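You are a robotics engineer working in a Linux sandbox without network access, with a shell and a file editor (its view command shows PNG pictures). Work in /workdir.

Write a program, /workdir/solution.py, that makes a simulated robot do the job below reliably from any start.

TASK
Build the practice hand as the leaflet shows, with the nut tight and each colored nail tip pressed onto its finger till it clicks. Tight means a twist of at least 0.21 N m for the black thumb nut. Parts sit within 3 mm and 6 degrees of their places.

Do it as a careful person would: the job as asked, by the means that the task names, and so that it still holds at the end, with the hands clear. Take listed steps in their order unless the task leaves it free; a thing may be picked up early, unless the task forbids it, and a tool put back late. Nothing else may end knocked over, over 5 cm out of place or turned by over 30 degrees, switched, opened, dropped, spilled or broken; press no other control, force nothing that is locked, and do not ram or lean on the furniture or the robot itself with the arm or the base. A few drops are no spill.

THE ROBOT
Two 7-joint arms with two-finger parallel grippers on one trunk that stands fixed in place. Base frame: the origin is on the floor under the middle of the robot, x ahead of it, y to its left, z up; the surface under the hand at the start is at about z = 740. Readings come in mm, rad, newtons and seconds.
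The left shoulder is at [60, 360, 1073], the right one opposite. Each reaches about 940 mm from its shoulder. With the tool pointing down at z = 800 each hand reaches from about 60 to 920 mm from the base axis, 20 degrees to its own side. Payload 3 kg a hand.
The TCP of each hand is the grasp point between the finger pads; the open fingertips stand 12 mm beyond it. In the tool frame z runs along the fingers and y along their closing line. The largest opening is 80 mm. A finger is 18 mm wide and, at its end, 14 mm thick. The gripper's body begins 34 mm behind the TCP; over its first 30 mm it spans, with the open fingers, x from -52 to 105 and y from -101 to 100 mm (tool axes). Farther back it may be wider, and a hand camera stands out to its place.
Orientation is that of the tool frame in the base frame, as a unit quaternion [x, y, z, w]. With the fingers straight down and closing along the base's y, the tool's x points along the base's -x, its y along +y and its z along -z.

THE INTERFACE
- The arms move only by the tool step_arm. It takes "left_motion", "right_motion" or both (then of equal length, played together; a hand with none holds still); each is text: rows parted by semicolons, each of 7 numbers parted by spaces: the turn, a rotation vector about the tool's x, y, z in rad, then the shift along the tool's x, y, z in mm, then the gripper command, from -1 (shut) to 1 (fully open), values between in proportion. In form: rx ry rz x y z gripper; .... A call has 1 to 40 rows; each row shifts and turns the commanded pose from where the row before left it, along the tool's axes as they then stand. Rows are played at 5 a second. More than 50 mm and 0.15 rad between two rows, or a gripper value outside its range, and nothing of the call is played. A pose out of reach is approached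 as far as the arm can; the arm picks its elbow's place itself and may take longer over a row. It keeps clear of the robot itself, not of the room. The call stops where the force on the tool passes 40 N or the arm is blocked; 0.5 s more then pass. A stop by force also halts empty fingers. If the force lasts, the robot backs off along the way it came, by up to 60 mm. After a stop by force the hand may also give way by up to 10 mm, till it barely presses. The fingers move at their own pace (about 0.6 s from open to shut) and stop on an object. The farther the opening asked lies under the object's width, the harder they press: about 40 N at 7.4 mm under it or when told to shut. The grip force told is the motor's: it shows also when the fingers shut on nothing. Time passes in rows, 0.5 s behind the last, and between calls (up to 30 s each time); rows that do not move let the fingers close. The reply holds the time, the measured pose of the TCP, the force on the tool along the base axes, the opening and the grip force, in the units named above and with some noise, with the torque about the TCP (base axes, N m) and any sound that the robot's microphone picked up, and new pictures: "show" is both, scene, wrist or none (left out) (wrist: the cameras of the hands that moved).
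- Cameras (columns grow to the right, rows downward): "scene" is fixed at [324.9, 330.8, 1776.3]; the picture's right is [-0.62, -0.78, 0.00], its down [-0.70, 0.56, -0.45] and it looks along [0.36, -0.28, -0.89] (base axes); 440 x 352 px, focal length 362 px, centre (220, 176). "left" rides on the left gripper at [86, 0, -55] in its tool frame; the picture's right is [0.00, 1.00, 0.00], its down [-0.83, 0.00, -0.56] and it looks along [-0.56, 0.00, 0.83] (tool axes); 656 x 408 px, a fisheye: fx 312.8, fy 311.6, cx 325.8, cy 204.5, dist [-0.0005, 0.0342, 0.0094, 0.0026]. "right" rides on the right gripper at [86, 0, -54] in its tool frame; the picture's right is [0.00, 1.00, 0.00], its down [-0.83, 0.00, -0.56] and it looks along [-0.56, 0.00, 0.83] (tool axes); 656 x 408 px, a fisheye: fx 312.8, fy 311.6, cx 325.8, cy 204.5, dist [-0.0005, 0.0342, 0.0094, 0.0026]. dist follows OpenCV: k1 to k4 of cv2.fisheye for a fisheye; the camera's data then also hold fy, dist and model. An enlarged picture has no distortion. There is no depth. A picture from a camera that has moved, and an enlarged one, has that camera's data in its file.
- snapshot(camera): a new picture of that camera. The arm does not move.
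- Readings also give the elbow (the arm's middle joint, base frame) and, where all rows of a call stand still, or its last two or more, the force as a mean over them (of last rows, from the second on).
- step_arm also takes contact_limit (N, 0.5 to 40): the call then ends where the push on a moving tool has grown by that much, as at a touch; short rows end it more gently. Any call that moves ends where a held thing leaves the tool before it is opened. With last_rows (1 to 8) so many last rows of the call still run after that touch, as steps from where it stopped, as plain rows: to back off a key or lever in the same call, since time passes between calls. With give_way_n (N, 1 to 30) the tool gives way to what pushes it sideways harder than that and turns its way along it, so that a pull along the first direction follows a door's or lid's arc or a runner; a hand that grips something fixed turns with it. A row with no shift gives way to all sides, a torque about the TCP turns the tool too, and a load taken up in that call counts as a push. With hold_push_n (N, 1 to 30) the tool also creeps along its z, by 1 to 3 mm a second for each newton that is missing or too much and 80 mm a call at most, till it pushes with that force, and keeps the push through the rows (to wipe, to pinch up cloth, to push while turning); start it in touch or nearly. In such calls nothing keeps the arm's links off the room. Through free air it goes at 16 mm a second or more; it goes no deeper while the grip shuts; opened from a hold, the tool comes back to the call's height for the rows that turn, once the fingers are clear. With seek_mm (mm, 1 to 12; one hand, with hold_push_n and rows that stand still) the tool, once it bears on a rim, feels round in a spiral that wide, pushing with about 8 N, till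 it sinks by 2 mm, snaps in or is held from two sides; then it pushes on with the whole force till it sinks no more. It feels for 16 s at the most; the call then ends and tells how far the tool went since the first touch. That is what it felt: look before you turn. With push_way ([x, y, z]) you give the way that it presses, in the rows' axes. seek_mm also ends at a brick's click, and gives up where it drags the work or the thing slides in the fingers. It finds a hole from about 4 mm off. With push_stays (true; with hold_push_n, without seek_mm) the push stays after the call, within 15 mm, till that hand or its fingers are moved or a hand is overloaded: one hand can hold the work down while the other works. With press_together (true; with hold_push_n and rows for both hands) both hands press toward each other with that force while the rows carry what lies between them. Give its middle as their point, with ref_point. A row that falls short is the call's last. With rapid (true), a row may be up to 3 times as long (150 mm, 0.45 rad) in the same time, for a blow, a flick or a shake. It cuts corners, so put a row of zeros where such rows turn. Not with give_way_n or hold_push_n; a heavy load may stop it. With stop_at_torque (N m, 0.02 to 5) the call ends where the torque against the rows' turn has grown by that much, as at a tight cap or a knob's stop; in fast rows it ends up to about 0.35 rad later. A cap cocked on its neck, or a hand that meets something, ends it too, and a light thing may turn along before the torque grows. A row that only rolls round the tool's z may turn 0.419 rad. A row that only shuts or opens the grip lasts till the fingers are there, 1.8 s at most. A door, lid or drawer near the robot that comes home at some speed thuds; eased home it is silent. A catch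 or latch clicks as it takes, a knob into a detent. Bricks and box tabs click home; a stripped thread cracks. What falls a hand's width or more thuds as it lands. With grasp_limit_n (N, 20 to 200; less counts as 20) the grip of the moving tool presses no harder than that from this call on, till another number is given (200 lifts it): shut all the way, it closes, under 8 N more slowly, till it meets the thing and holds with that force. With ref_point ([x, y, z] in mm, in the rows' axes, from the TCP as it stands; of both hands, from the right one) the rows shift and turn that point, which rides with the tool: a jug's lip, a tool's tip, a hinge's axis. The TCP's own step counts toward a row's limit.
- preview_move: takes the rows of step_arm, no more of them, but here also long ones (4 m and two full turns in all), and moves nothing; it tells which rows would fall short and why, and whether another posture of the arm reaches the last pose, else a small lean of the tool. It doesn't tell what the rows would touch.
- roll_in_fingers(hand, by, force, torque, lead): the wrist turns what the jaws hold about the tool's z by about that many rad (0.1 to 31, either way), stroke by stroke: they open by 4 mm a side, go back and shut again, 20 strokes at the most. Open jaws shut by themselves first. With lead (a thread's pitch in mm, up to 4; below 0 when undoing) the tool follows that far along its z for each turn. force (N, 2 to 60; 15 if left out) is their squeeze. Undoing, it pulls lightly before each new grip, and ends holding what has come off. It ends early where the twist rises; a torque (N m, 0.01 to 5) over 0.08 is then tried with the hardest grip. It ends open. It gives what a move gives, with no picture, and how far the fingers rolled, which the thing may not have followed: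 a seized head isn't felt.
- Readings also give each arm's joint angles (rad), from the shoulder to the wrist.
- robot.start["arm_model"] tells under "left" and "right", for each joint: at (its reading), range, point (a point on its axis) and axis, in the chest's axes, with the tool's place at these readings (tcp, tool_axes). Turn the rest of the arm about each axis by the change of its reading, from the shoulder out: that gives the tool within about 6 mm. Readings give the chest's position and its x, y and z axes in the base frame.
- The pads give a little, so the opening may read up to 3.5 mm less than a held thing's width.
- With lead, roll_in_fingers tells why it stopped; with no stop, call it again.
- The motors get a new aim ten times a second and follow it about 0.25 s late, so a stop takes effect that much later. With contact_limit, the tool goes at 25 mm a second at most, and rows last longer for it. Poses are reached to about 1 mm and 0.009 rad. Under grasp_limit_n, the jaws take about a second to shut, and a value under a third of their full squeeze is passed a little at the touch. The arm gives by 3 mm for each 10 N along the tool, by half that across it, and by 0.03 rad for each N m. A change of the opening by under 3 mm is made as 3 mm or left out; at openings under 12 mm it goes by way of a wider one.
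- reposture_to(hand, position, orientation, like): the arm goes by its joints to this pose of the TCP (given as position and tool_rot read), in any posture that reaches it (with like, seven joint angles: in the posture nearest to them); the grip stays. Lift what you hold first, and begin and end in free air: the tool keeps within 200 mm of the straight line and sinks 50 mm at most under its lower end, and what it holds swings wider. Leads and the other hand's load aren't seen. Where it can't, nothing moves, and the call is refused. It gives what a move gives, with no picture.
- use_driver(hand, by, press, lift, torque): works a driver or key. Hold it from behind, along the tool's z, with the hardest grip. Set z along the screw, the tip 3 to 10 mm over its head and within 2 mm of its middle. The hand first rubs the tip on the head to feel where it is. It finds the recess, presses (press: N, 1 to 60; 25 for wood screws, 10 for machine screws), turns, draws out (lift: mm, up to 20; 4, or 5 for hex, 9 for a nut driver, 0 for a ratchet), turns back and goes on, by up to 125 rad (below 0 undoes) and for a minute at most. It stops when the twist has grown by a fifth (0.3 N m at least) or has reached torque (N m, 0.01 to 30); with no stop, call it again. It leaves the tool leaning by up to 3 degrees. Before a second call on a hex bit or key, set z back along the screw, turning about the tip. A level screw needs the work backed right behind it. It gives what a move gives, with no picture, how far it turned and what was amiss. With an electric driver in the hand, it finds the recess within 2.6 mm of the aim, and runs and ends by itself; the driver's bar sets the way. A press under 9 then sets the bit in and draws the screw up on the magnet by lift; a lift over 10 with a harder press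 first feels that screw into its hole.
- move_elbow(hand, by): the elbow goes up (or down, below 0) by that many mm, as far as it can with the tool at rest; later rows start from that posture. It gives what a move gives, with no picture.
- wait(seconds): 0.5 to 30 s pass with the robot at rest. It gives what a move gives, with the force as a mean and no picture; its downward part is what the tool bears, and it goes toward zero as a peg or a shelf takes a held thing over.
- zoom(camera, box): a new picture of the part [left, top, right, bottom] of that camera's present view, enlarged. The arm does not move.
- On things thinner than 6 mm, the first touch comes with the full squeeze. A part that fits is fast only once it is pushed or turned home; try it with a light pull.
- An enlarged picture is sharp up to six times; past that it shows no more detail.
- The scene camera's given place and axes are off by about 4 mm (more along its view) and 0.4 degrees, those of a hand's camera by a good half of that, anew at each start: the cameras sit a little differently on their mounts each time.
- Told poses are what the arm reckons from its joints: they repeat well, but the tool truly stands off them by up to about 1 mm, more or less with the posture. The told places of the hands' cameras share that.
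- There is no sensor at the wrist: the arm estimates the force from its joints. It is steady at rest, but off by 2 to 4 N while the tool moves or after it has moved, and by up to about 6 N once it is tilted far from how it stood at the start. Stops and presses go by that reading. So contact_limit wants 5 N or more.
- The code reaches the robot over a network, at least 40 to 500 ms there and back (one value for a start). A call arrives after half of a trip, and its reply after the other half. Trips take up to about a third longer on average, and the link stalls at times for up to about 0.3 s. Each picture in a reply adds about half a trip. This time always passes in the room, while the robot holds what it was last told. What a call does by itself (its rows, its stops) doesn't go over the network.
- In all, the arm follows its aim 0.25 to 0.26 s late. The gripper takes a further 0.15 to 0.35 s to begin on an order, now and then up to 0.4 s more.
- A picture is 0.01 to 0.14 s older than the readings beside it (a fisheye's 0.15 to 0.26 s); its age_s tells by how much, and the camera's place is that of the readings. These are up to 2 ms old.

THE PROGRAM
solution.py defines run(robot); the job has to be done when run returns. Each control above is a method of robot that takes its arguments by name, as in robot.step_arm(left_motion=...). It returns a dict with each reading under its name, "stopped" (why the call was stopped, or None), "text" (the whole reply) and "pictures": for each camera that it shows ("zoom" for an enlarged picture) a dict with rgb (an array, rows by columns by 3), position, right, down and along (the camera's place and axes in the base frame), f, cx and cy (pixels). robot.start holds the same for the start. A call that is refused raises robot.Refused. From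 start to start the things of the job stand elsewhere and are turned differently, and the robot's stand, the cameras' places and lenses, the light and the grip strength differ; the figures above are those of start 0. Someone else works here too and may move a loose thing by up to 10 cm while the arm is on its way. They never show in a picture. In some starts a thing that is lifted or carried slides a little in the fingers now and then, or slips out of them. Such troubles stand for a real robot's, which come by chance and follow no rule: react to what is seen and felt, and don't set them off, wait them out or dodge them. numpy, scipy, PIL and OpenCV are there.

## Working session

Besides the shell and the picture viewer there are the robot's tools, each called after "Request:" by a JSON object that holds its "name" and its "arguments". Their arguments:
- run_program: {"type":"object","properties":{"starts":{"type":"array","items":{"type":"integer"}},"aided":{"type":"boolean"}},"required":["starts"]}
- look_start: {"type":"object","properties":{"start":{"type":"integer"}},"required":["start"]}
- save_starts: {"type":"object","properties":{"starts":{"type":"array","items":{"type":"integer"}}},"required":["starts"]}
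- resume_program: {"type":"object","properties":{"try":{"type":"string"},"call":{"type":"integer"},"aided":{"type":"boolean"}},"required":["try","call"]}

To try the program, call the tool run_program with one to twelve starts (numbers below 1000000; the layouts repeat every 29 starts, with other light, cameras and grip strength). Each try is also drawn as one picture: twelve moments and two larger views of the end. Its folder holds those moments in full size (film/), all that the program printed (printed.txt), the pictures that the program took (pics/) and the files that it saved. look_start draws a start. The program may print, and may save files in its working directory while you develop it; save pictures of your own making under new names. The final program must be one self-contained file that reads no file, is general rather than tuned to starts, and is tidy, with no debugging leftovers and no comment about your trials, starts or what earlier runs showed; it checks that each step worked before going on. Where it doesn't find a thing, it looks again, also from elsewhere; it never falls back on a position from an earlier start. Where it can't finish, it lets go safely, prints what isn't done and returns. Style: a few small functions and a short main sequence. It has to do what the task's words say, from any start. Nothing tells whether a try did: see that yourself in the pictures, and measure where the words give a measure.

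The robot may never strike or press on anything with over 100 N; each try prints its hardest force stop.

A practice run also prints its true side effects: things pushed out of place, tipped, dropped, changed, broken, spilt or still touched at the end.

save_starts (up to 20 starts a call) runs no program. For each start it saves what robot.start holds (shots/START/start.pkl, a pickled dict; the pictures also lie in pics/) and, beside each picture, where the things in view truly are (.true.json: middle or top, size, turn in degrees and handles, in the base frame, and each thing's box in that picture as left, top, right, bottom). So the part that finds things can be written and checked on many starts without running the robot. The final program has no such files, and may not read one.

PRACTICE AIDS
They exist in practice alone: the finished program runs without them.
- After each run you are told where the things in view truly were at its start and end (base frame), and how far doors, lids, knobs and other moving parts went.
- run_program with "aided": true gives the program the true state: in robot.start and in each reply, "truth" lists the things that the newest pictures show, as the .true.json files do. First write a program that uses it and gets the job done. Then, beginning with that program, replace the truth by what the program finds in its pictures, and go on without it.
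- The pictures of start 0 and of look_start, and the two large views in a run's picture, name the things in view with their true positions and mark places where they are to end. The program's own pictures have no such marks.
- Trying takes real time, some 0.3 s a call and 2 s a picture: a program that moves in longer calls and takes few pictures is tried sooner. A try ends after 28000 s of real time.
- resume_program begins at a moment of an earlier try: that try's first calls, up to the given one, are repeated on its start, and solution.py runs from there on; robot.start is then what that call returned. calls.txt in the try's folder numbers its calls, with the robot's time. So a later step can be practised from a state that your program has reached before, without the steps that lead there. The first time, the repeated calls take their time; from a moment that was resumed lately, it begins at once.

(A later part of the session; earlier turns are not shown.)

View /workdir/runs/041_start81/film.png

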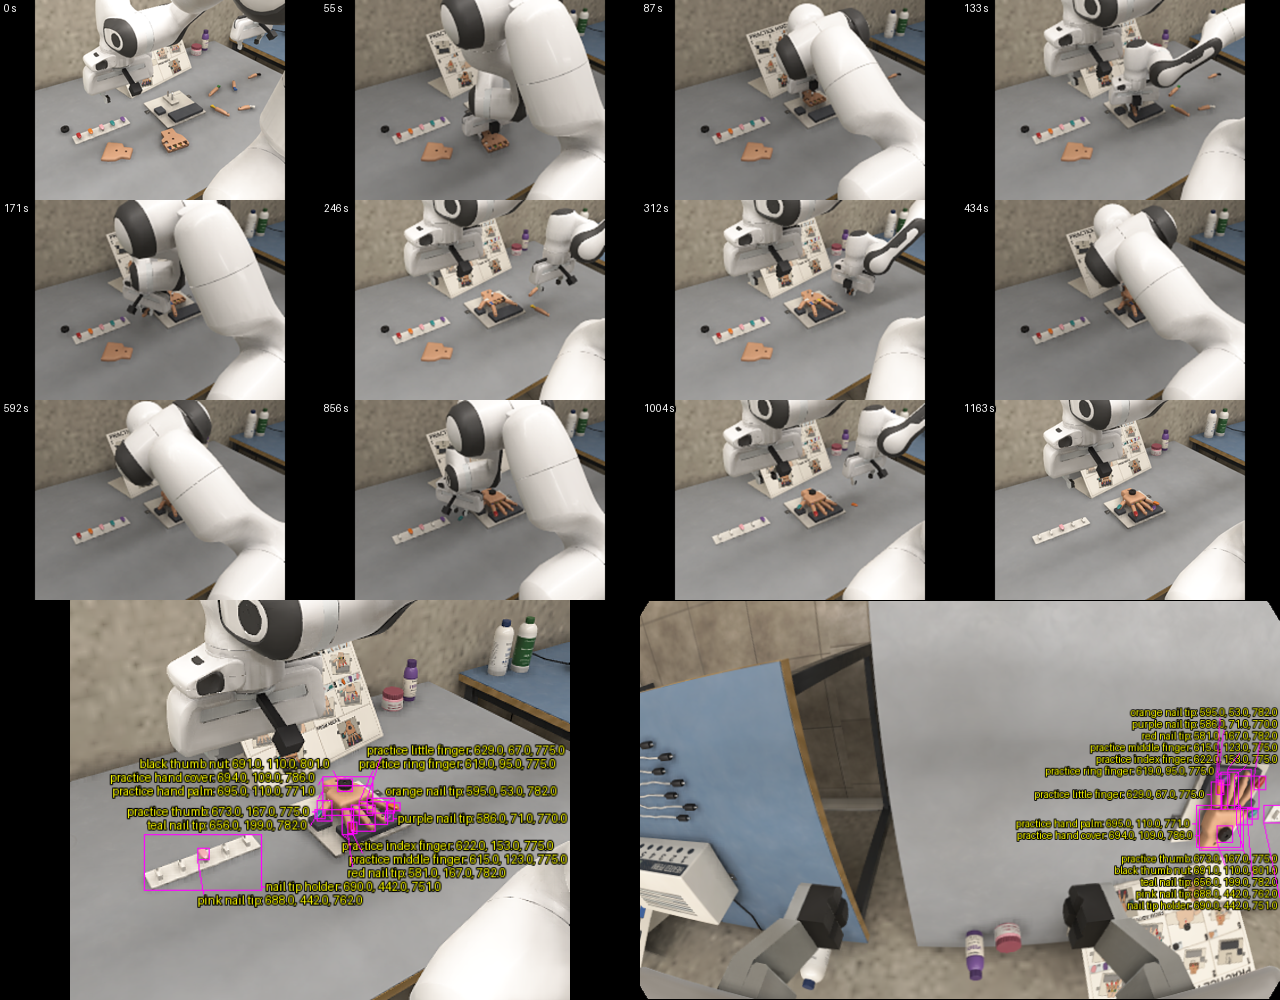

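```bash
cd /workdir && sed -n 515,1010p solution.py
```

```text
# ---------------------------------------------------------------- one arm

TIP = 12.3   # how far the jaws' tips stand beyond the TCP
GRIPPER_BODY = [box((-33, 33), (-101, 101), (34, 100)), box((-105, 52), (-26, 26), (34, 100)),
                box((-70, 70), (-70, 70), (100, 330))]


def jaw_boxes(opening):
    half = opening / 2
    return [piece * (1, side, 1) for side in (1, -1) for piece in (box((-9, 9), (half, half + 14.5), (-TIP, 8)),
                                                                   box((-11, 11), (half + 8, half + 38), (8, 34)))]


def collides(pose, opening, points, margin):
    """Whether any of the points lies within the margin of the gripper; the jaws get a third of it."""
    local = apply(inv(pose), points[norm(points[:, :2] - pose[:2, 3], axis=1) < 250])
    return any(np.all((local > piece.min(0) - gap) & (local < piece.max(0) + gap), axis=1).any()
               for pieces, gap in ((jaw_boxes(opening), margin / 3), (GRIPPER_BODY, margin)) for piece in pieces)


def lowest(pose, pieces):
    return apply(pose, np.vstack(pieces))[:, 2].min()


class Arm:
    def __init__(self, robot, side):
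        self.robot, self.side, self.reply = robot, side, robot.start
        self.outward = 1 if side == 'left' else -1
        self.shoulder = np.add(robot.start['chest position'], robot.start['arm_model'][side]['point'][0])
        self.mount = Body(Shape(), CAMERA)
        self.opening = 80
        self.held = None   # the part in the jaws, with its pose in the gripper's frame
        self.aim = None    # where the last move was to end, if it ran through
        self.heard = ''

    def read(self, name):
        return self.reply[f'{self.side}_{name}']

    @property
    def pose(self):
        tool = frame(*self.read('position'))
        tool[:3, :3] = Rotation.from_quat(self.read('tool_rot')).as_matrix()
        return tool @ TOOL

    def wrist_zero(self, pose):
        """The heading at this place in which the last joint is in the middle of its range."""
        x, y, _ = pose[:3, 3] - self.shoulder
        return np.degrees(np.arctan2(y, x)) - 45 * self.outward

    def spare_reach(self, pose):
        """How much farther the arm could stretch; negative also where the wrist cannot turn so."""
        if abs(wrap(heading(pose) - self.wrist_zero(pose))) > 155 or pose[1, 3] * self.outward < -260:
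            return -np.inf
        x, y, z = apply(inv(pose), self.shoulder)
        return 711 - np.hypot(np.hypot(x, y) - 88, z - 207)

    def stop(self, pose):
        """The pose as place, tilt and heading, with the heading inside the wrist's range."""
        yaw = self.wrist_zero(pose) + wrap(heading(pose) - self.wrist_zero(pose))
        return np.r_[vector(pose @ frame(rz=-yaw))[:5], yaw]

    def path(self, start, stops, step):
        """Poses row by row from the start through these stops."""
        for a, b in zip([self.stop(start), *stops], stops):
            count = int(np.ceil(max(norm((b - a)[:3]) / step, norm((b - a)[3:]) / 7) - .01))
            for stop in np.linspace(a, b, count + 1)[1:]:
                yield frame(*stop[:5]) @ frame(rz=stop[5])

    def play(self, rows, **options):
        """Plays rows of turns and shifts in the tool's axes; tells whether they ran to their end."""
        for first in range(0, len(rows), 40):
            text = ';'.join(' '.join(f'{value:.5f}' for value in (*row, self.opening / 40 - 1))
                            for row in rows[first:first + 40])
            self.reply = self.robot.step_arm(**{f'{self.side}_motion': text}, **options)
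            self.heard += self.reply.get('heard') or ''
            if self.reply['stopped']:
                break
        if self.held and (self.read('finger_force') < 5 or self.read('width') < 5):
            pose, self.held = self.pose @ self.held.pose, None
            raise Lost('it slipped out of the jaws', pose)
        return not self.reply['stopped']

    def move(self, *poses, step=40, onward=False, **options):
        """Goes through the poses; onward, it does not make up for what the last move fell short."""
        rows, here = [], self.aim if onward and self.aim is not None else self.pose
        for pose in self.path(here, [self.stop(pose) for pose in poses], step):
            shift = vector(inv(here @ TOOL) @ pose @ TOOL)
            rows.append([*np.radians(shift[3:]), *shift[:3]])
            here = pose
        through = self.play(rows + [[0] * 6], **options)
        self.aim = here if through else None
        return through

    def straighten(self):
        """Brings the elbow back over the shoulder if it has wandered round."""
        if abs(self.read('joint angles')[2]) > .6:
            with suppress(self.robot.Refused):
                self.reply = self.robot.reposture_to(hand=self.side, position=self.read('position'), orientation=self.read('tool_rot'),
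                                                     like=self.robot.start[f'{self.side}_joint angles'])

    def set_jaws(self, opening):
        self.opening = min(opening, 80)
        self.play([[0] * 6])

    def let_go(self, opening=0):
        """Opens the jaws, at least a little, and draws them back."""
        self.held = None
        self.set_jaws(max(opening, self.read('width') + 3.5))
        self.move(self.pose @ frame(z=40), step=6)

    def jaws(self):
        return Body(jaws_shape(self.read('width')), self.pose)

    def snapshot(self):
        return View(self.robot.snapshot(camera=self.side)['pictures'][self.side], self.read('position'), self.mount)

    def zoom(self, points=None):
        """An enlarged picture of these points, or of the middle of the view."""
        low, high = np.array([124., 0]), np.array([532., 408])
        if points is not None:
            pixels = project(self.robot.start['pictures'][self.side], apply(inv(self.pose @ self.mount.pose), points))
            pixels = pixels.clip((60, 0), (596, 408))
            middle, half = (pixels.min(0) + pixels.max(0)) / 2, np.clip(np.ptp(pixels, axis=0).max() / 2 + 15, 50, 204)
            low, high = (middle - half).clip(0), np.minimum(middle + half, (656, 408))
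        reply = self.robot.zoom(camera=self.side, box=[*map(float, low), *map(float, high)])
        return View(reply['pictures']['zoom'], self.read('position'), self.mount)


# ---------------------------------------------------------------- the bench: what lies where, and getting about

PARTS = ['palm', *FINGERS, 'cover', 'nut', *NAILS]
ROLLS = {'palm': (0,), 'cover': (0,), 'nut': (0, 90, 180), **dict.fromkeys(FINGERS, range(0, 360, 45)),
         **dict.fromkeys(NAILS, (0, 180))}   # to try on a fallen part
LOOSE_HEIGHT = 30   # no loose part stands higher
OUTLOOKS = (0, 0), (110, -130), (-60, -60)   # shifts of the parked arms, to see the table from elsewhere


def centre(body):
    return apply(body.pose, body.shape.middle)


def outline(body):
    return apply(body.pose, body.shape.cloud)


def around(point, radius):
    return [(max(low, at - radius), min(high, at + radius)) for at, (low, high) in zip(point, WORK_AREA)]


def likeliest(hits):
    return [pose for _, pose in sorted(hits, key=lambda hit: -hit[0])]


def variants(name, pose):
    """The pose, and others near it that the part's colours leave open."""
    if name in ('palm', 'cover'):
        return [pose @ frame(x, y) for x, y in product((0, -10, 10), repeat=2)]
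    middle, turns = SHAPES[name].middle, (0, -9, 9) if name in FINGERS else range(0, 360, 30)
    return [pose @ frame(*middle, rz=turn) @ frame(*-middle) for turn in turns]


def best_fit(view, shape, poses, doubt, others):
    """The body that suits the picture best when fitted from each of these poses, or None."""
    bodies = [Body(shape, pose, doubt) for pose in poses]
    for body in bodies:
        locate(view, [body, *others])
    return max(bodies, key=lambda body: body.support, default=None)


def socket_shows(view, nail):
    """Whether the picture has a dark hole where this nail tip's socket is."""
    pixels = (view.pixels(apply(nail.pose, circle(0, radius, 0))).astype(np.float32) for radius in (1.2, 4))
    hole, face = (cv2.remap(view.rgb, ring[None], None, cv2.INTER_LINEAR).mean() for ring in pixels)
    return bool(hole < .75 * face)


def fit_any_way_up(view, name, pose, others):
    """The part near this pose, however it has rolled; one that seems nearly level is taken to be level."""
    shape, doubt = SHAPES[name], (2.5, 2.5, 2.5, 10, 6, 8 if name in NAILS else 4)
    fits = [best_fit(view, shape, [start @ shape.rolled(roll) for start in variants(name, pose)], doubt, others)
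            for roll in ROLLS[name]]
    fits = [best_fit(view, shape, [part.pose], (1, 1, 2.5, 8, 3, 2), others) for part in fits]
    part = fits[socket_shows(view, fits[1])] if name in NAILS else max(fits, key=lambda part: part.support)
    tilt = np.degrees(np.cross(part.pose[:3, 2], (0, 0, np.sign(part.pose[2, 2]))))
    if norm(tilt) > (14 if name in NAILS else 4):
        return part
    flat = best_fit(view, shape, [frame(*centre(part), *tilt) @ frame(*-centre(part)) @ part.pose], (1, 1, 2.5, .01, .01, 2), others)
    return flat if flat.support > part.support - .12 else part


def triangulate(part, first, second, twin, floors, table):
    """Settles how far the part lies from the first view by its twin in the second; close over a floor, it lies on that."""
    eye, other_eye = first.camera[:3, 3], second.camera[:3, 3]
    sight = centre(part) - eye
    farther = np.linalg.lstsq(np.column_stack([sight, other_eye - centre(twin)]), other_eye - eye)[0][0] - 1
    points = outline(part) + farther * sight
    foot = points[points[:, 2] < points[:, 2].min() + 2].mean(0)
    under = (norm((floors - foot)[:, :2], axis=1) < 5) & (floors[:, 2] < foot[2] + 10)
    gap = points[:, 2].min() - floors[under, 2].max(initial=table)
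    part.pose = frame(*sight * (farther - (abs(gap) < 5) * gap / sight[2])) @ part.pose


def colour_shows(view, part):
    """Whether the picture has the part's main colour where the part is taken to be."""
    pixels = view.pixels(outline(part))[None].astype(np.float32)
    return cv2.remap(view.colours[part.shape.marks[0][0]], pixels, None, cv2.INTER_LINEAR).mean() > .15


def overlaps(part, other):
    """Whether more than a corner of the part would lie inside the other body."""
    points = apply(inv(other.pose), outline(part))
    depth = np.min([(points @ hull.equations[:, :3].T + hull.equations[:, 3]).max(1) for hull in other.shape.hulls], axis=0)
    return np.mean(depth < -3) > .1


class Bench:
    def __init__(self, robot):
        self.arms = [Arm(robot, 'left'), Arm(robot, 'right')]
        self.table = 740
        self.placed = {}                  # the leaflet, the rack, the stand and the parts built in so far
        self.guesses = {}                 # where each loose part may lie, the likeliest pose first
        self.upset = set()                # the parts that may not stand upright
        self.clutter = np.zeros((0, 3))   # points just over the table where something lies
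        self.fumbles = 0                  # how many grasps in a row have come to nothing
        self.misses = Counter()           # how often each part has not gone in

    def known(self, but=None):
        """The things in place, as bodies that a fit leaves where they are."""
        return [Body(body.shape, body.pose) for name, body in self.placed.items() if name != but]

    def assembly(self):
        """Points on the rack, the stand and all that is built on that."""
        return np.vstack([outline(body) for name, body in self.placed.items() if name != 'leaflet'])

    def anchor(self, view, hiders):
        """Moves the assembly to where this picture shows the stand: an arm's errors differ from posture to posture."""
        stand = Body(SHAPES['stand'], self.placed['stand'].pose, (1.5, 1.5, 1.5, .01, .01, .4))
        locate(view, [stand, *hiders, *self.known('stand')])
        change = stand.pose @ inv(self.placed['stand'].pose)
        for name in set(self.placed) - {'leaflet', 'rack'} if stand.support > .6 else ():
            self.placed[name].pose = change @ self.placed[name].pose

    def headroom(self, arm, pose, points):
        """How far the gripper has to rise from this pose for it and its load to pass over what is under them."""
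        lifts = [0]
        for piece in (*jaw_boxes(arm.opening), *GRIPPER_BODY, *([outline(arm.held)] if arm.held else [])):
            corners = apply(pose, piece)
            low, high = corners.min(0), corners.max(0)
            under = np.all((points[:, :2] > low[:2] - 25) & (points[:, :2] < high[:2] + 25), axis=1)
            lifts.append(points[under, 2].max(initial=self.table + LOOSE_HEIGHT) + 10 - low[2])
        return max(lifts)

    def cramped(self, arm, places):
        """How far these places are too near the leaflet, or too far from the shoulder, to turn the gripper freely."""
        ahead = apply(inv(self.placed['leaflet'].pose), places)
        return np.maximum(ahead[:, 0] - ahead[:, 2] / 2 + 105, norm((places - arm.shoulder)[:, :2], axis=1) - 780)

    def detour(self, arm, start, end):
        """Stops on a way that takes the load over as little but bare table as it can."""
        corners = np.array([start[:2], end[:2], (400, -550), (800, 550)])
        stops = np.vstack([start[:3], end[:3], grid(*zip(corners.min(0), corners.max(0)), start[2], 25)])
        things = np.vstack([self.clutter, self.assembly()])
        busy = KDTree(things[:, :2]).query(stops[:, :2])[0] < np.ptp(arm.held.shape.cloud[:, 0]) / 3 + 20
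        close = KDTree(self.assembly()[:, :2]).query(stops[:, :2])[0] < 80
        cost = 1 + 2 * close + 8 * busy + 80 * (self.cramped(arm, stops) > 0)
        lengths = distance_matrix(stops[:, :2], stops[:, :2]) + .01
        _, onward = dijkstra(lengths * (lengths < 60) * (cost + cost[:, None]), indices=1, return_predecessors=True)
        way = [0]
        while way[-1] != 1:
            way.append(onward[way[-1]])
        return [np.r_[stops[k, :2], stop[2:]] for k, stop in zip(way, np.linspace(start, end, len(way)))]

    def travel(self, arm, goal):
        """Takes the gripper over everything to the goal."""
        for other in self.arms:
            if other is not arm:
                self.park(other)
        ends = [arm.stop(arm.pose), arm.stop(goal)]
        for end in ends:
            end[0] -= np.clip(self.cramped(arm, end[None, :3])[0], 0, 200)
        step, points = 20 if arm.held else 40, self.assembly()
        route = [arm.pose, *arm.path(arm.pose, [*(self.detour(arm, *ends) if arm.held else ends), arm.stop(goal)], step)]
        if not arm.move(*(raised(pose, self.headroom(arm, pose, points)) for pose in route), goal, step=step + 5):
            raise Lost(f'the {arm.side} arm was stopped on its way')

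    def park(self, arm, shift=(0, 0)):
        home = frame(460 + shift[0], (420 + shift[1]) * arm.outward, self.table + 350)
        if norm(arm.pose[:3, 3] - home[:3, 3]) > 20:
            up = raised(arm.pose, max(0, self.table + 150 - arm.pose[2, 3]))
            arm.move(up, frame(min(0, 660 - up[0, 3])) @ up, home, step=48)
            arm.straighten()

    def look(self, arm):
        view = arm.snapshot()
        view.colours = colour_maps(view, self.table)
        return view

    def note_clutter(self, view, area, bodies):
        points = grid(*area, self.table + 9, 3)
        points = points[in_sight(view, points, bodies, 3)]
        column, row = view.pixels(points).round().astype(int).T
        low, high = np.transpose(area)
        outside = np.any((self.clutter[:, :2] < low) | (self.clutter[:, :2] > high), axis=1)
        self.clutter = np.vstack([self.clutter[outside], points[view.colours['table'][row, column] < .2]])

    def survey(self, shift):
        """Looks over the table with both hands' cameras, and tells whether the stand and the leaflet are known."""
        for arm in self.arms:
            self.park(arm, shift)
        looks = [(self.look(arm), arm.jaws()) for arm in self.arms]
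        for name, height, yaws, doubt in (('leaflet', 0, range(-36, 37, 3), (4, 15, .1, .1, .3, 2)),
                                          ('stand', STAND_HEIGHT, range(0, 360, 4), (5, 7, 1, .01, .01, 2))):
            if name not in self.placed:
                fits = [best_fit(view, SHAPES[name], [pose], doubt, [jaws]) for view, jaws in looks
                        for _, pose in spot([view], SHAPES[name], self.table + height, self.known(), yaws=yaws)]
                best = max(fits, key=lambda body: body.support, default=None)
                if best is None or best.support < .7:
                    return False
                self.placed[name] = best
        for name in set(PARTS) - set(self.placed):
            height = self.table + POST_HEIGHT * (name in NAILS)
            self.guesses[name] = likeliest(hit for view, jaws in looks
                                           for hit in spot([view], SHAPES[name], height, [jaws, *self.known()]))
        for (view, jaws), side in zip(looks, ((0, WORK_AREA[1][1]), (WORK_AREA[1][0], 0))):
            self.note_clutter(view, (WORK_AREA[0], side), [jaws, *self.known()])
        return True

    def calibrate(self, arm, turn):
        """Finds how the camera sits on the gripper, from the jaws and from the stand seen from two sides."""
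        stand, scenes = self.placed['stand'], []
        arm.mount.pose = CAMERA
        for yaw, opening in ((0, 80), (-120 * arm.outward, 40)):
            arm.opening = opening
            self.travel(arm, frame(*apply(stand.pose, (-40, 10, 120)), rz=yaw + turn * arm.outward))
            view, jaws = arm.zoom(), arm.jaws()
            seen = Body(jaws.shape, view.gripper, (2.5, 2.5, 2.5, 0, 0, 0))
            locate(view, [seen])
            arm.mount.pose = inv(seen.pose) @ view.camera
            jaws.pose, stand.doubt = view.gripper, (3, 3, 2, .01, .01, 1)
            locate(view, [stand, jaws])
            scenes.append((view, [stand, jaws]))
        arm.mount.doubt = (3, 3, 3, .25, .25, .25)
        for _ in range(2):
            fit(scenes, {stand: stand.pose, arm.mount: CAMERA})
        self.table = stand.pose[2, 3] - STAND_HEIGHT
        return min(stand.support, seen.support) > .6

    def vantage(self, point):
        """Takes the nearer arm to where its camera looks down on the point."""
        arm = min(self.arms, key=lambda arm: norm(point[:2] - arm.shoulder[:2]))
        way = (arm.shoulder - point) * (1, 1, 0) / norm((arm.shoulder - point)[:2])
        for back in range(0, 200, 15):
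            pose = frame(*back * way) @ frame(point[0] - 25, point[1], self.table + 150)
            if arm.spare_reach(pose) > 0 and not collides(pose, 80, outline(self.placed['leaflet']), 20):
                break
        arm.opening = 80
        self.travel(arm, pose)
        return arm

    def inspect(self, name, guess):
        """Looks from near by for a part that stands upright round where it was thought to be."""
        shape, point = SHAPES[name], apply(guess, SHAPES[name].middle)
        arm = self.vantage(point)
        view, area, others = self.look(arm), around(point, 130), [arm.jaws(), *self.known()]
        for _, pose in spot([view], shape, guess[2, 3], others, area)[:2]:
            near = arm.zoom(apply(pose, shape.cloud))
            part = best_fit(near, shape, variants(name, pose), (2, 2, .5, .01, .01, 8 if name in NAILS else 3), others)
            if part.support > (.85 if name in NAILS else .6):
                self.note_clutter(view, area, [part, *others])
                return part
        return None

    def whereabouts(self, name, guess, views):
        """Level poses near which a fallen part may lie: where its colours show, the lower the likelier, and under the guess."""
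        shape, plain, things = SHAPES[name], [copy(view) for view in views], self.assembly()
        for view in plain:
            view.colours = {**view.colours, 'table': 1 - view.colours[shape.marks[0][0]]}
        area, poses = around(apply(guess, shape.middle), 130), []
        for pose in likeliest((merit - height / 300, pose) for height in range(0, 56, 6)
                              for merit, pose in spot(plain, shape, self.table + height, self.known(), area)):
            if all(norm((pose - other)[:2, 3]) > 25 for other in poses):
                poses.append(pose)
        under = KDTree(apply(guess, shape.cloud)[:, :2]).query(things[:, :2])[0] < 3
        floor = np.percentile([*things[under, 2], self.table], 93)   # thin pins do not hold it up
        return [*poses[:3], frame(*guess[:2, 3], floor, rz=heading(guess))]

    def examine(self, name, guess):
        """Looks from two places for a part that may have fallen and lie any way up on anything."""
        shape, point = SHAPES[name], apply(guess, SHAPES[name].middle)
        arm = self.vantage(point)
        first, views, fits = arm.pose, [self.look(arm)], []
        hiders = [Body(body.shape, raised(body.pose, -3)) for body in self.known()]   # what it lies on does not hide it
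        arm.move(frame(y=np.copysign(75, arm.shoulder[1] - first[1, 3])) @ first)
        views.append(self.look(arm))
        for pose in self.whereabouts(name, guess, views):
            if all(part.support < .75 for part, _ in fits):
                near = arm.zoom(apply(pose, shape.cloud))
                part = fit_any_way_up(near, name, pose, [arm.jaws(), *hiders])
                if part.support > .55 and colour_shows(views[1], part):
                    fits.append((part, near))
        arm.move(first)
        floors = np.vstack([outline(body) for thing, body in self.placed.items() if thing in ('stand', 'rack')])
        for part, near in sorted(fits, key=lambda pair: -pair[0].support):
            again, sight = arm.zoom(outline(part)), centre(part) - near.camera[:3, 3]
            depths = [frame(*share * sight) @ part.pose for share in (0, -.06, .06, -.12, .12)]
            twin = best_fit(again, shape, depths, (3, 3, 3, 2, 2, 2), [arm.jaws(), *hiders])
            triangulate(part, near, again, twin, floors, self.table)
            possible = outline(part)[:, 2].min() > self.table - 4 and not any(overlaps(part, body) for body in self.known())
            if possible and part.support * twin.support > .42:
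                self.note_clutter(views[0], around(point, 130), [part, arm.jaws(), *self.known()])
                return part
        return None

    def on_post(self, name, part):
        return name in NAILS and part.pose[2, 2] > .9 and abs(part.pose[2, 3] - self.table - POST_HEIGHT) < 2.5

    def note_rack(self, nail):
        """Takes the rack to lie under a nail tip on a post: the nearest post, or at first the middle one."""
        along = (inv(self.placed.get('rack', nail).pose) @ nail.pose)[1, 3]
        post = np.clip(round(along / POST_SPACING), -2, 2)
        self.placed['rack'] = Body(SHAPES['rack'], nail.pose @ frame(0, -post * POST_SPACING, -POST_HEIGHT))

    def find(self, name):
        for shift in (None, *OUTLOOKS):
            if shift is not None:
                self.survey(shift)
                self.guesses[name].append(self.placed['stand'].pose @ frame(-50))
                self.upset.add(name)
            while self.guesses[name]:
                part = (self.examine if name in self.upset else self.inspect)(name, self.guesses[name].pop(0))
                if part:
                    self.guesses[name].insert(0, part.pose)
                    if self.on_post(name, part):
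                        self.note_rack(part)
                    return part
        raise Failed('it is nowhere to be seen')


# ---------------------------------------------------------------- picking parts up

@dataclass
class Handling:
    places: tuple   # where along it the jaws can take it; the first is the one to build it in
    height: float   # of these places
    yaws: tuple     # of the gripper as it builds the part in, the better one first
    swivels: tuple  # how far askew the jaws may come down round it, since they turn it as they shut
    rims: tuple     # how high over its seat it meets the edges of its pins or its slot
    hover: tuple    # from how far ahead of its seat and how high over it the camera sees both


HANDLING = {
    'palm': Handling((33, 44), 10, (180,), (0, -12, 12), (STUD_TOP, COVER_TOP), (50, STUD_TOP + 10)),
    'cover': Handling((33, 44), 6, (180,), (0, -12, 12), (STUD_TOP - PALM_TOP, COVER_TOP - PALM_TOP), (50, STUD_TOP - PALM_TOP + 10)),
    'nut': Handling((0,), 8, tuple(range(0, 360, 20)), (0,), (STUD_TOP - COVER_TOP,), (0, 40)),
    **{name: Handling((-at, -15, -30, 8 - FINGERS[name].length), 7, (180, 0) if name == 'thumb' else (180,),
                      tuple(range(-60, 61, 15)), (6,), (0, 16))
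       for name, at in (('index', 28), ('thumb', 30), ('little', 24), ('ring', 64), ('middle', 70))},
    **{colour: Handling((-3,), 5.5, (0, 180), tuple(range(-45, 46, 15)), (4,), (0, 26)) for colour in NAILS},
}
BITE = frame(z=-7)   # the place between the pads that does the holding


@dataclass
class Way:
    """How an arm takes hold of a part."""
    arm: Arm
    grip: np.ndarray   # the gripper's pose in the part's frame once the jaws are shut
    pose: np.ndarray   # where the open gripper goes
    opening: float


def base_of(name):
    return NAILS.get(name, 'palm' if name in FINGERS else 'stand')


def seat(bench, name, ideal=False):
    """Where the part is to end: on its base as that sits, or ideally with all in the middle of its play."""
    base = base_of(name)
    pose = bench.placed[base].pose if base == 'stand' or base in bench.placed and not ideal else seat(bench, base, ideal)
    if name in NAILS:
        return pose @ frame(FINGERS[base].peg, 0, NAIL_BED)
    if name in FINGERS:
        return pose @ slot_pose(name) @ frame(z=PAD_TOP, rz=FINGERS[name].splay)
    return pose @ frame(z={'palm': 0, 'cover': PALM_TOP, 'nut': COVER_TOP}[name])


def seated_gripper(bench, arm, name, held):
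    """Where the gripper has to be for a part that it holds like this to sit in its seat."""
    pose = seat(bench, name) @ inv(held)
    if name == 'nut':
        pose = frame(*seat(bench, name)[:3, 3], rz=arm.wrist_zero(pose) + 45 * arm.outward + heading(held)) @ inv(held)
    return pose
```

```bash
cd /workdir && sed -n 1010,1511p solution.py
```

```text
def roll_of(name, pose):
    """How far a part is rolled over, on its long axis if it has one; a slant does not count."""
    if name == 'nut':
        return 90 * round(np.arctan2(norm(pose[2, :2]), pose[2, 2]) / (np.pi / 2))
    roll = np.degrees(np.arctan2(pose[2, 1], pose[2, 2]))
    if name in NAILS:
        return 180 * (abs(roll) > 90)
    return roll if name in FINGERS and abs(roll) > 8 else 0


def grip_on(name, yaw, pitch=0, place=None, roll=0):
    """The gripper's pose in the frame of a part that it holds from above while that lies in this roll."""
    how = HANDLING[name]
    spot = frame(how.places[0] if place is None else place, 0, how.height, rz=yaw)
    return SHAPES[name].rolled(-roll) @ spot @ frame(ry=pitch) @ inv(BITE)


def between_jaws(shape, grip):
    """The points of a part that lie between the jaws of a gripper with this pose in its frame."""
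    return shape.cloud[abs(apply(inv(grip), shape.cloud)[:, 0]) < 10]


def span(shape, grip):
    return 2 * abs(apply(inv(grip), between_jaws(shape, grip))[:, 1]).max()


def stance(bench, arm, part, grip, points, skew=np.eye(4)):
    """The way to this grip, with the jaws raised till they are free; None unless they reach the part's lower third."""
    open_grip = grip @ BITE @ skew @ inv(BITE)
    pose = part.pose @ open_grip
    if arm.spare_reach(pose) < 0 or span(part.shape, open_grip) > 72:
        return None
    heights = apply(part.pose, between_jaws(part.shape, grip))[:, 2]
    for play in (14, 7):
        opening, way = min(80, span(part.shape, open_grip) + play), None
        for lift in (5, 4, 3, 2, 1, 0):
            there = raised(pose, lift)
            tips = lowest(there, jaw_boxes(opening))
            if min(tips - .5, lowest(there, GRIPPER_BODY) - 6) < bench.table or collides(there, opening, points, 5):
                break
            if tips < heights.min() + np.ptp(heights) / 3:
                way = Way(arm, grip, there, opening)
        if way:
            return way
    return None


def direct_grips(bench, name):
    """(cost, arm, grip) for each way of holding the part in which it can be built in."""
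    how, things = HANDLING[name], np.vstack([bench.assembly(), outline(bench.placed['leaflet'])])
    for arm, yaw, pitch in product(bench.arms, how.yaws, (0,) if name == 'nut' else range(-15, 16, 3)):
        grip = grip_on(name, yaw, pitch)
        end = seated_gripper(bench, arm, name, inv(grip))
        if arm.spare_reach(end) >= 0 and not collides(end, span(SHAPES[name], grip), things[things[:, 2] > end[2, 3] + 12], 5):
            yield abs(pitch) + 8 * how.yaws.index(yaw) * (name != 'nut') + max(0, 5 - arm.spare_reach(end) / 6), arm, grip


def best_way(bench, part, grips, points):
    """The best way that there is to one of these (cost, arm, grip), or None; raised jaws hold less surely."""
    def cost(way):
        pose = part.pose @ way.grip
        return max(0, 5 - way.arm.spare_reach(pose) / 6) + abs(heading(pose)) / 90 + 4 * (way.pose - pose)[2, 3]
    ways = [(bias, stance(bench, arm, part, grip, points)) for bias, arm, grip in grips]
    return min(((bias + cost(way), way) for bias, way in ways if way), key=lambda pair: pair[0], default=(0, None))[1]


def awkward_ways(bench, name, part, points):
    """Each way to lift the part at all, the mildest first; leaning into a rolled finger begins to turn it up."""
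    def cost(pitch, lean, swivel, place):
        return abs(pitch) + 2.5 * abs(lean - wanted) + abs(swivel) * (.5 + abs(place - part.shape.middle[0]) / 50)
    how, roll = HANDLING[name], roll_of(name, part.pose)
    wanted = np.clip(roll, -12, 12) * (name in FINGERS)
    yaws, pitches = how.yaws if name == 'nut' else (0, 180), range(-15, 16, 3) if name in NAILS else range(-36, 37, 3)
    leans = (0,) if name in NAILS else range(-12, 13, 6)
    choices = sorted(product(pitches, leans, how.swivels, how.places), key=lambda choice: cost(*choice))
    for (pitch, lean, swivel, place), yaw, arm in product(choices, yaws, bench.arms):
        skew = frame(ry=-pitch) @ frame(rz=swivel) @ frame(ry=pitch)
        way = stance(bench, arm, part, grip_on(name, yaw, pitch, place, roll - lean), points, skew)
        if way:
            yield way


def bare_places(bench, name, near, points):
    """Level poses with room round them for the part and the jaws, the nearest first."""
    shape = SHAPES[name]
    places = grid((440, 700), (-420, 420), bench.table, 30)
    places = places[KDTree(points[:, :2]).query(places[:, :2])[0] > norm(np.ptp(shape.cloud[:, :2], axis=0)) / 2 + 30]
    poses = [frame(*place, rz=yaw) @ frame(*-shape.middle[:2]) for place in places for yaw in range(0, 360, 30)]
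    near = near @ shape.rolled(-roll_of(name, near))
    return sorted(poses, key=lambda pose: norm((pose - near)[:2, 3]) + abs(wrap(heading(pose) - heading(near))) / 2)


def obstacles(bench, part):
    """Points on all that the gripper must not touch when it takes this part; its shadow does not count."""
    loose = bench.clutter[KDTree(outline(part)[:, :2]).query(bench.clutter[:, :2])[0] > 14]
    return np.vstack([loose + (0, 0, 6), loose - (0, 0, 4), *map(outline, bench.placed.values())])


def grasp(bench, name, part, way):
    """Takes the part after a look from above and another from between the jaws, and lifts it a little."""
    arm, before, offset = way.arm, centre(part), inv(part.pose) @ way.pose
    arm.opening, part.doubt = way.opening, (1.5, 1.5, .8, .01, .01, 2)
    bench.travel(arm, raised(way.pose, 80))
    locate(arm.zoom(outline(part)), [part, arm.jaws(), *bench.known()])
    if part.support < .5 or norm(centre(part) - before) > 6:
        raise Lost('it has been moved')
    there = part.pose @ offset
    bench.fumbles += 1
    arm.move(there @ frame(z=24), step=15)
    arm.move(there, step=3, contact_limit=9)
    if arm.pose[2, 3] > there[2, 3] + 2.5:
        raise Lost('something is in the way of the jaws')
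    locate(arm.zoom(outline(part)), [part, arm.jaws(), *bench.known()])
    if part.support < .35:
        raise Lost('it has been moved')
    if norm((part.pose @ offset - arm.pose)[:3, 3] * (1, 1, 2)) > 1.5:
        arm.move(part.pose @ offset, step=3, contact_limit=7)
    x, _, z = apply(inv(arm.pose @ BITE) @ part.pose @ way.grip, BITE[:3, 3])
    arm.set_jaws(0)
    if not .6 < arm.read('width') / span(part.shape, way.grip) < 1.2:
        arm.let_go(way.opening)
        raise Lost('the jaws did not get it')
    arm.held = Body(part.shape, frame(x, 0, z) @ inv(way.grip))
    bench.clutter = bench.clutter[KDTree(outline(part)[:, :2]).query(bench.clutter[:, :2])[0] > 14 * (name not in NAILS)]
    arm.move(raised(arm.pose, 8), step=3)
    bench.fumbles = 0


def hold_in_view(bench, arm, name, view):
    """Finds how the part lies in the jaws, where it may have slid."""
    part, doubt = None, (1.5, .4, .3 if name in NAILS else 1, .5, 1.5, .6)
    for slides, sags in (((0,), (0, -4, 4)), ((0, -5, 5, -10, 10), (0, -6, 6, -12, 12)), ((0,), range(-40, 41, 8))):
        starts = [view.gripper @ frame(x) @ BITE @ frame(ry=sag) @ inv(BITE) @ arm.held.pose for x in slides for sag in sags]
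        rival = best_fit(view, SHAPES[name], starts, doubt, [arm.jaws(), *bench.known()])
        part = rival if part is None or rival.support > part.support + .03 else part
        if part.support > (.92 if name in NAILS else .8):
            break
    if part.support > .5:
        arm.held.pose = inv(view.gripper) @ part.pose
    return part


def good_place(bench, name, arm, grip, places, points):
    """The pose in the first of these places in which the arm can let the part go, so that it is easy to get at; or None."""
    shape, roll = SHAPES[name], roll_of(name, inv(grip))
    lying = shape.rolled(roll - np.clip(roll, -20, 20) * (name in FINGERS))
    lying = raised(lying, -min(lowest(lying, [shape.cloud]), lowest(lying @ grip, GRIPPER_BODY) - 6.5,
                               lowest(lying @ grip, jaw_boxes(span(shape, grip) + 7)) - 1))
    grips = sorted(direct_grips(bench, name), key=lambda choice: choice[0])
    grips = [choice for choice in grips if choice[0] < grips[0][0] + 4]
    for place in places:
        there = place @ lying @ grip
        if arm.spare_reach(there) > 20 and not collides(there, span(shape, grip) + 14, points, 5) \
                and best_way(bench, Body(shape, place), grips, points):
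            return place @ lying
    return None


def set_aside(bench, arm, name):
    """Lays the part in the jaws on the table; a rolled finger is turned toward upright as far as the gripper can lean."""
    part, grip = Body(arm.held.shape, arm.pose @ arm.held.pose), inv(arm.held.pose)
    points = obstacles(bench, part)
    pose = good_place(bench, name, arm, grip, bare_places(bench, name, part.pose, points), points)
    if pose is None:
        raise Failed('there is no room to lay it down')
    bench.travel(arm, raised(pose @ grip, 18))
    arm.move(raised(pose @ grip, -4), step=3, contact_limit=6)
    arm.let_go(arm.read('width') + 14)
    bench.guesses[name].insert(0, raised(pose, -lowest(pose, [part.shape.cloud]) + bench.table))


def roll_in_jaws(bench, arm):
    """Finds how far the closing jaws have rolled the part."""
    shape, pose = arm.held.shape, arm.pose @ arm.held.pose
    view = arm.zoom(apply(pose, shape.cloud))
    part = best_fit(view, shape, [pose @ shape.rolled(roll) for roll in range(-45, 46, 15)], (1.5, 1, 1.5, 6, 2, 1),
                    [arm.jaws(), *bench.known()])
    if part.support > .6:
        arm.held.pose = inv(view.gripper) @ part.pose


def transfer(bench, name, part, points):
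    """Takes the part in any way there is and lays it down where it is easy to get at; tells whether there was a way."""
    places = bare_places(bench, name, part.pose, points)
    for way in islice(awkward_ways(bench, name, part, points), 12):
        if good_place(bench, name, way.arm, way.grip, places, points) is not None:
            grasp(bench, name, part, way)
            if name in FINGERS and roll_of(name, inv(way.grip)):
                roll_in_jaws(bench, way.arm)
            set_aside(bench, way.arm, name)
            return True
    return False


def open_shifts(bench, name, part, points):
    """Shifts that take a part toward room and within reach, the best first; a nut on its rim is to tip onto its collar."""
    def cost(shift):
        crowding = sum(np.mean(1 / (1 + walls.query(cloud + share * shift)[0])) for share in (.125, .5, 1))
        stretch = min(bench.cramped(arm, (centre(part) + shift)[None])[0] for arm in bench.arms)
        been_there = any(norm(part.pose[:2, 3] + shift[:2] - pose[:2, 3]) < 30 for pose in bench.guesses[name])
        return crowding + max(stretch, 0) / 400 + been_there / 4 + (name == 'nut') * shift @ part.pose[:3, 2] / 40
    cloud = outline(part)
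    walls = KDTree(points[points[:, 2] > cloud[:, 2].min() + 3])
    return sorted(circle(0, 40, 0, 24)[1:], key=cost)[:12]


def strokes(name, part, shift):
    """(pose, shift, press) for the shut jaws: low behind the part to push it, or else with an edge on its top to drag it."""
    cloud, ahead = outline(part), frame(*centre(part)[:2], rz=np.degrees(np.arctan2(shift[1], shift[0])))
    back, _, low = apply(inv(ahead), cloud).min(0)
    heights = () if name == 'nut' else np.arange(low + 2, cloud[:, 2].max() - 2, 3)
    for height, aside, yaw in product(heights, (0, -5, 5), range(0, 360, 90)):
        yield ahead @ frame(back - (17 if yaw % 180 else 11.5), aside, height + TIP, rz=yaw), 1.4 * shift, 0
    top = frame(*centre(part)[:2], cloud[norm((cloud - centre(part))[:, :2], axis=1) < 6, 2].max())
    for pitch, yaw, side in product(range(0, 37, 6), sorted(range(-165, 181, 15), key=abs), (1, -1)):
        yield top @ frame(rz=yaw) @ frame(ry=side * pitch) @ frame(-side * 7, 0, TIP), shift, 2


def free_strokes(bench, name, part, points):
    """Each (arm, pose, shift, press) of a stroke on which the gripper touches nothing but the part."""
    for way in open_shifts(bench, name, part, points):
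        for (pose, shift, press), arm in product(strokes(name, part, way), bench.arms):
            stops = [frame(*share * shift) @ pose for share in (0, .125, .3, .5, .75, 1)]
            if lowest(pose, GRIPPER_BODY) > bench.table + 9 and all(
                    arm.spare_reach(stop) > 0 and not collides(stop, 0, points, 5) for stop in stops):
                yield arm, pose, frame(*shift), press


def draw_out(bench, name, part, points):
    """Pushes or drags a part into the open that the jaws cannot take as it lies."""
    arm, pose, shift, press = next(free_strokes(bench, name, part, points), (None,) * 4)
    if arm is None:
        raise Failed('there is no way to get at it')
    arm.opening = 0
    bench.travel(arm, raised(pose, 14))
    arm.move(raised(pose, -2 * press), step=2, contact_limit=6)
    if arm.pose[2, 3] < pose[2, 3] + 2 * (1 + press):
        start = raised(arm.pose, -press)
        arm.move(start, shift @ start, step=3)
    arm.move(raised(arm.pose, 30), step=6)
    bench.guesses[name].insert(0, shift @ part.pose)
    bench.upset.add(name)


def hand_over(bench, name, part, points):
    """Turns a nail tip or the nut over by passing it to the other hand; tells whether there was room to take it."""
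    grips = [grip_on(name, yaw, 0, part.shape.middle[0], 180) for yaw in HANDLING[name].yaws]
    way = best_way(bench, part, list(product([0], bench.arms, grips)), points)
    if way is None:
        return False
    giver, taker = way.arm, next(arm for arm in bench.arms if arm is not way.arm)
    grasp(bench, name, part, way)
    meeting = frame(480, 0, bench.table + 135)
    bench.travel(giver, meeting @ frame(rx=-90 * giver.outward) @ inv(BITE))
    hold_in_view(bench, giver, name, giver.zoom(apply(giver.pose @ giver.held.pose, part.shape.cloud)))
    if abs(centre(giver.held)[0]) > 2.5:
        raise Lost('it has slid in the jaws')
    there = giver.pose @ frame(*centre(giver.held), rx=180) @ frame(rz=90 * giver.outward) @ inv(BITE)
    taker.opening = 45
    taker.move(raised(there @ frame(z=60), 60), there @ frame(z=60), there @ frame(z=20))
    taker.move(there, step=4, contact_limit=7)
    taker.set_jaws(0)
    if abs(taker.read('width') - np.ptp(part.shape.cloud[:, 0]) + 1) > 3:
        taker.let_go(45)
        raise Lost('the other hand did not get it')
    taker.held = Body(part.shape, inv(taker.pose) @ giver.pose @ giver.held.pose)
    giver.let_go(30)
    set_aside(bench, taker, name)
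    bench.park(taker)
    return True


def pick(bench, name):
    """Gets the part into the jaws of an arm that can build it in."""
    for _ in range(12):
        part = bench.find(name)
        points, roll = obstacles(bench, part), roll_of(name, part.pose)
        on_post, on_rim = bench.on_post(name, part), name == 'nut' and roll == 90
        if on_post or bench.fumbles < 2 and not on_rim:
            way = not roll and best_way(bench, part, direct_grips(bench, name), points)
            if way:
                grasp(bench, name, part, way)
                return way.arm
            if roll and name not in FINGERS and hand_over(bench, name, part, points) or transfer(bench, name, part, points):
                continue
        if on_post:
            break
        bench.fumbles = 0
        draw_out(bench, name, part, points)
    raise Failed('there is no way to take it')


# ---------------------------------------------------------------- building parts in

def measure(bench, arm, name):
    """Finds the part in the jaws and its seat in one picture, so that the arm's own errors cancel."""
    view, jaws = arm.zoom(), arm.jaws()
    part = Body(SHAPES[name], view.gripper @ arm.held.pose)
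    bench.anchor(view, [jaws, part])
    base = base_of(name)
    if base != 'stand':
        bench.placed[base].doubt = (1, 1, .2, .05, .05, 1)
        locate(view, [bench.placed[base], part, jaws, *bench.known(base)])
    if name in NAILS:
        view = arm.zoom(np.vstack([outline(part), apply(seat(bench, name), part.shape.cloud)]))
        bench.placed[base].doubt = (.5, .5, .1, .05, .05, .2)
        locate(view, [bench.placed[base], part, jaws, *bench.known(base)])
    return hold_in_view(bench, arm, name, view)


def line_up(bench, arm, name):
    """Brings the part near its seat and tells where the gripper has to go from there."""
    ahead, height = HANDLING[name].hover
    hover = raised(seated_gripper(bench, arm, name, arm.held.pose), height) @ frame(ahead)
    if norm(arm.pose[:2, 3] - hover[:2, 3]) > 10:
        bench.travel(arm, hover)
    else:
        arm.move(hover, step=10)
    measure(bench, arm, name)
    goal = seated_gripper(bench, arm, name, arm.held.pose)
    if goal[2, 2] < np.cos(np.radians(24)):
        raise Lost('it has turned in the jaws')
    return goal


def wiggle_in(arm, rim, radius):
    """Sinks past a rim on a star of short strokes, which makes up for the errors of eye and arm."""
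    arm.move(raised(rim, 3), step=5, onward=True, contact_limit=9)
    if arm.pose[2, 3] < rim[2, 3] + 5:
        points = [frame(*apply(frame(rz=160 * k), (radius, 0, -.5 - k / 6))) @ rim for k in range(10)]
        arm.move(*points, raised(rim, -2), step=.7 * radius, onward=True)


def sink(arm, goal):
    """Goes down to the goal gently, and on again as long as a stop was only the part rubbing on its pins."""
    for _ in range(5):
        height = arm.pose[2, 3]
        arm.move(raised(goal, -1), step=2, onward=True, contact_limit=7)
        if not goal[2, 3] + 2 < arm.pose[2, 3] < height - 1:
            return


def click_on(arm):
    """Presses the nail tip in the jaws down and eases off again; tells whether it has clicked."""
    for force in (13, 18, 22):
        if not arm.heard:
            arm.play([[0] * 6] * 10, hold_push_n=force)
    arm.play([[0] * 6] * 8, hold_push_n=6)
    return bool(arm.heard)


def lower(bench, arm, name):
    """Lowers the part in the jaws onto its pins or into its slot, and tells how it sits there."""
    how = HANDLING[name]
    for _ in range(1 if name in NAILS else 3):
        goal, radius = line_up(bench, arm, name), (1.4, 1.9, 2.4)[bench.misses[name] % 3]
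        arm.move(raised(goal, how.hover[1]), step=10)
        arm.heard = ''
        for rim in how.rims:
            wiggle_in(arm, raised(goal, rim), radius)
        sink(arm, goal)
        clicked = name in NAILS and click_on(arm)
        part = measure(bench, arm, name)
        off = vector(inv(seat(bench, name)) @ part.pose)
        if clicked or name not in NAILS and off[2] < (9 if name == 'nut' else 2):
            return part
        bench.misses[name] += 1
        arm.move(raised(arm.pose, how.hover[1] - (arm.pose[2, 3] - goal[2, 3])), step=4)
    raise Lost('it does not go in')


def true_up(bench, arm, name, part):
    """Swings a seated finger or nail tip, and its base with it, to the middle of their play."""
    base = bench.placed[base_of(name)]
    for _ in range(2):
        now, wanted = (apply(inv(base.pose) @ pose, part.shape.middle)[:2] @ (1, 1j)
                       for pose in (part.pose, seat(bench, name, ideal=True)))
        if abs(np.angle(wanted / now) * now) < 1:
            return
        swing = base.pose @ frame(rz=np.angle(wanted / now, deg=True)) @ inv(base.pose)
        arm.move(swing @ arm.pose, step=1, contact_limit=6)
        base.pose = swing @ base.pose
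        part = measure(bench, arm, name)


def twist(arm, by, torque):
    """Turns the nut by so many rad at most, and tells whether it has taken this torque in N m."""
    arm.reply = arm.robot.roll_in_fingers(hand=arm.side, by=by, force=15, torque=torque, lead=1.25)
    return 'torque asked' in (arm.reply['stopped'] or '')


def square_up(bench, arm):
    """Sets the jaws upright round the nut if they lean or have wandered off the stud."""
    x, y, z = (seat(bench, 'nut') @ grip_on('nut', 0))[:3, 3]
    upright = frame(x, y, np.clip(arm.pose[2, 3], z, z + 8), rz=heading(arm.pose))
    if norm(vector(inv(upright) @ arm.pose)) > 3.5:
        arm.set_jaws(50)
        arm.move(upright, step=3, contact_limit=9)


def tighten(bench, arm):
    """Spins the nut down and pulls it tight, less hard if the jaws slide; tells whether it is as tight as asked."""
    arm.held = None
    for _ in range(7):
        square_up(bench, arm)
        if twist(arm, 25, .15) and any(twist(arm, 1, torque) for torque in (.3, .27, .24)):
            return True
    return False


def check(bench, arm, name):
    """Makes sure that the part has stayed in its seat."""
    arm.opening = 60
    arm.move(raised(arm.pose, 10))
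    view, jaws = arm.zoom(), arm.jaws()
    bench.anchor(view, [jaws, Body(SHAPES[name], seat(bench, name))])
    part = Body(SHAPES[name], seat(bench, name), (1, 1, 1, 1, 1, 2))
    locate(view, [part, jaws, *bench.known()])
    off = vector(inv(seat(bench, name)) @ part.pose)
    if part.support < .5 or norm(off[:3]) > 3 or off[2] > 2.2:
        raise Failed('it is not down on the cover') if name == 'nut' else Lost('it has not stayed in its seat', part.pose)
    bench.placed[name] = part


def build_in(bench, name):
    """Takes one part from where it lies to its seat."""
    arm = pick(bench, name)
    part = lower(bench, arm, name)
    if base_of(name) != 'stand':
        with suppress(Lost):
            true_up(bench, arm, name, part)
    loose = name == 'nut' and not tighten(bench, arm)
    arm.let_go()
    if loose:
        raise Failed('it does not get tight')
    check(bench, arm, name)


def fetch_out(bench, name):
    """Moves a part that lies close behind the stand, while there is nothing on that to hinder the gripper."""
    for guess in bench.guesses[name][:1]:
        x, y, _ = apply(inv(bench.placed['stand'].pose) @ guess, SHAPES[name].middle)
        if x > 62 and abs(y) < 120:
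            part = bench.find(name)
            transfer(bench, name, part, obstacles(bench, part))


# ---------------------------------------------------------------- the job

def insist(step, bench, name):
    """Does a step with a part, and starts it over whenever the part gets lost on the way."""
    for _ in range(12):
        try:
            for arm in bench.arms:
                if arm.held:
                    set_aside(bench, arm, name)
            return step(bench, name)
        except Lost as trouble:
            reason, *whereabouts = trouble.args
            print(f'{name}: {reason}; looking for it again')
            bench.guesses[name][:0] = whereabouts
            bench.upset.add(name)
    raise Failed('it gets lost again and again')


def prepare(bench):
    """Finds what lies where and how the cameras sit, and clears the gap behind the stand."""
    if not any(bench.survey(shift) for shift in OUTLOOKS):
        raise Failed('the stand or the leaflet is nowhere to be seen')
    for arm in reversed(bench.arms):
        if not any(bench.calibrate(arm, turn) for turn in (0, 25, -20)):
            raise Failed(f'the {arm.side} camera does not make out the stand')
    row = sorted((name for name in NAILS if bench.guesses[name]), key=lambda name: bench.guesses[name][0][1, 3])
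    if len(row) == len(NAILS):
        insist(Bench.find, bench, row[2])   # the middle one tells where the rack lies
    for name in PARTS[:-len(NAILS)]:
        with suppress(Failed):
            insist(fetch_out, bench, name)


def withdraw(bench):
    """Lays down whatever is still in the jaws and takes both arms away."""
    for arm in bench.arms:
        if arm.held:
            with suppress(Failed, Lost):
                set_aside(bench, arm, next(name for name in PARTS if SHAPES[name] is arm.held.shape))
    for arm in bench.arms:
        bench.park(arm)


def run(robot):
    bench = Bench(robot)
    try:
        prepare(bench)
        for name in PARTS:
            insist(build_in, bench, name)
        print('The hand is built.')
    except (Failed, Lost, robot.Refused) as trouble:
        print('Not done:', ', '.join(name for name in PARTS if name not in bench.placed), '-', trouble.args[0])
    finally:
        withdraw(bench)
```

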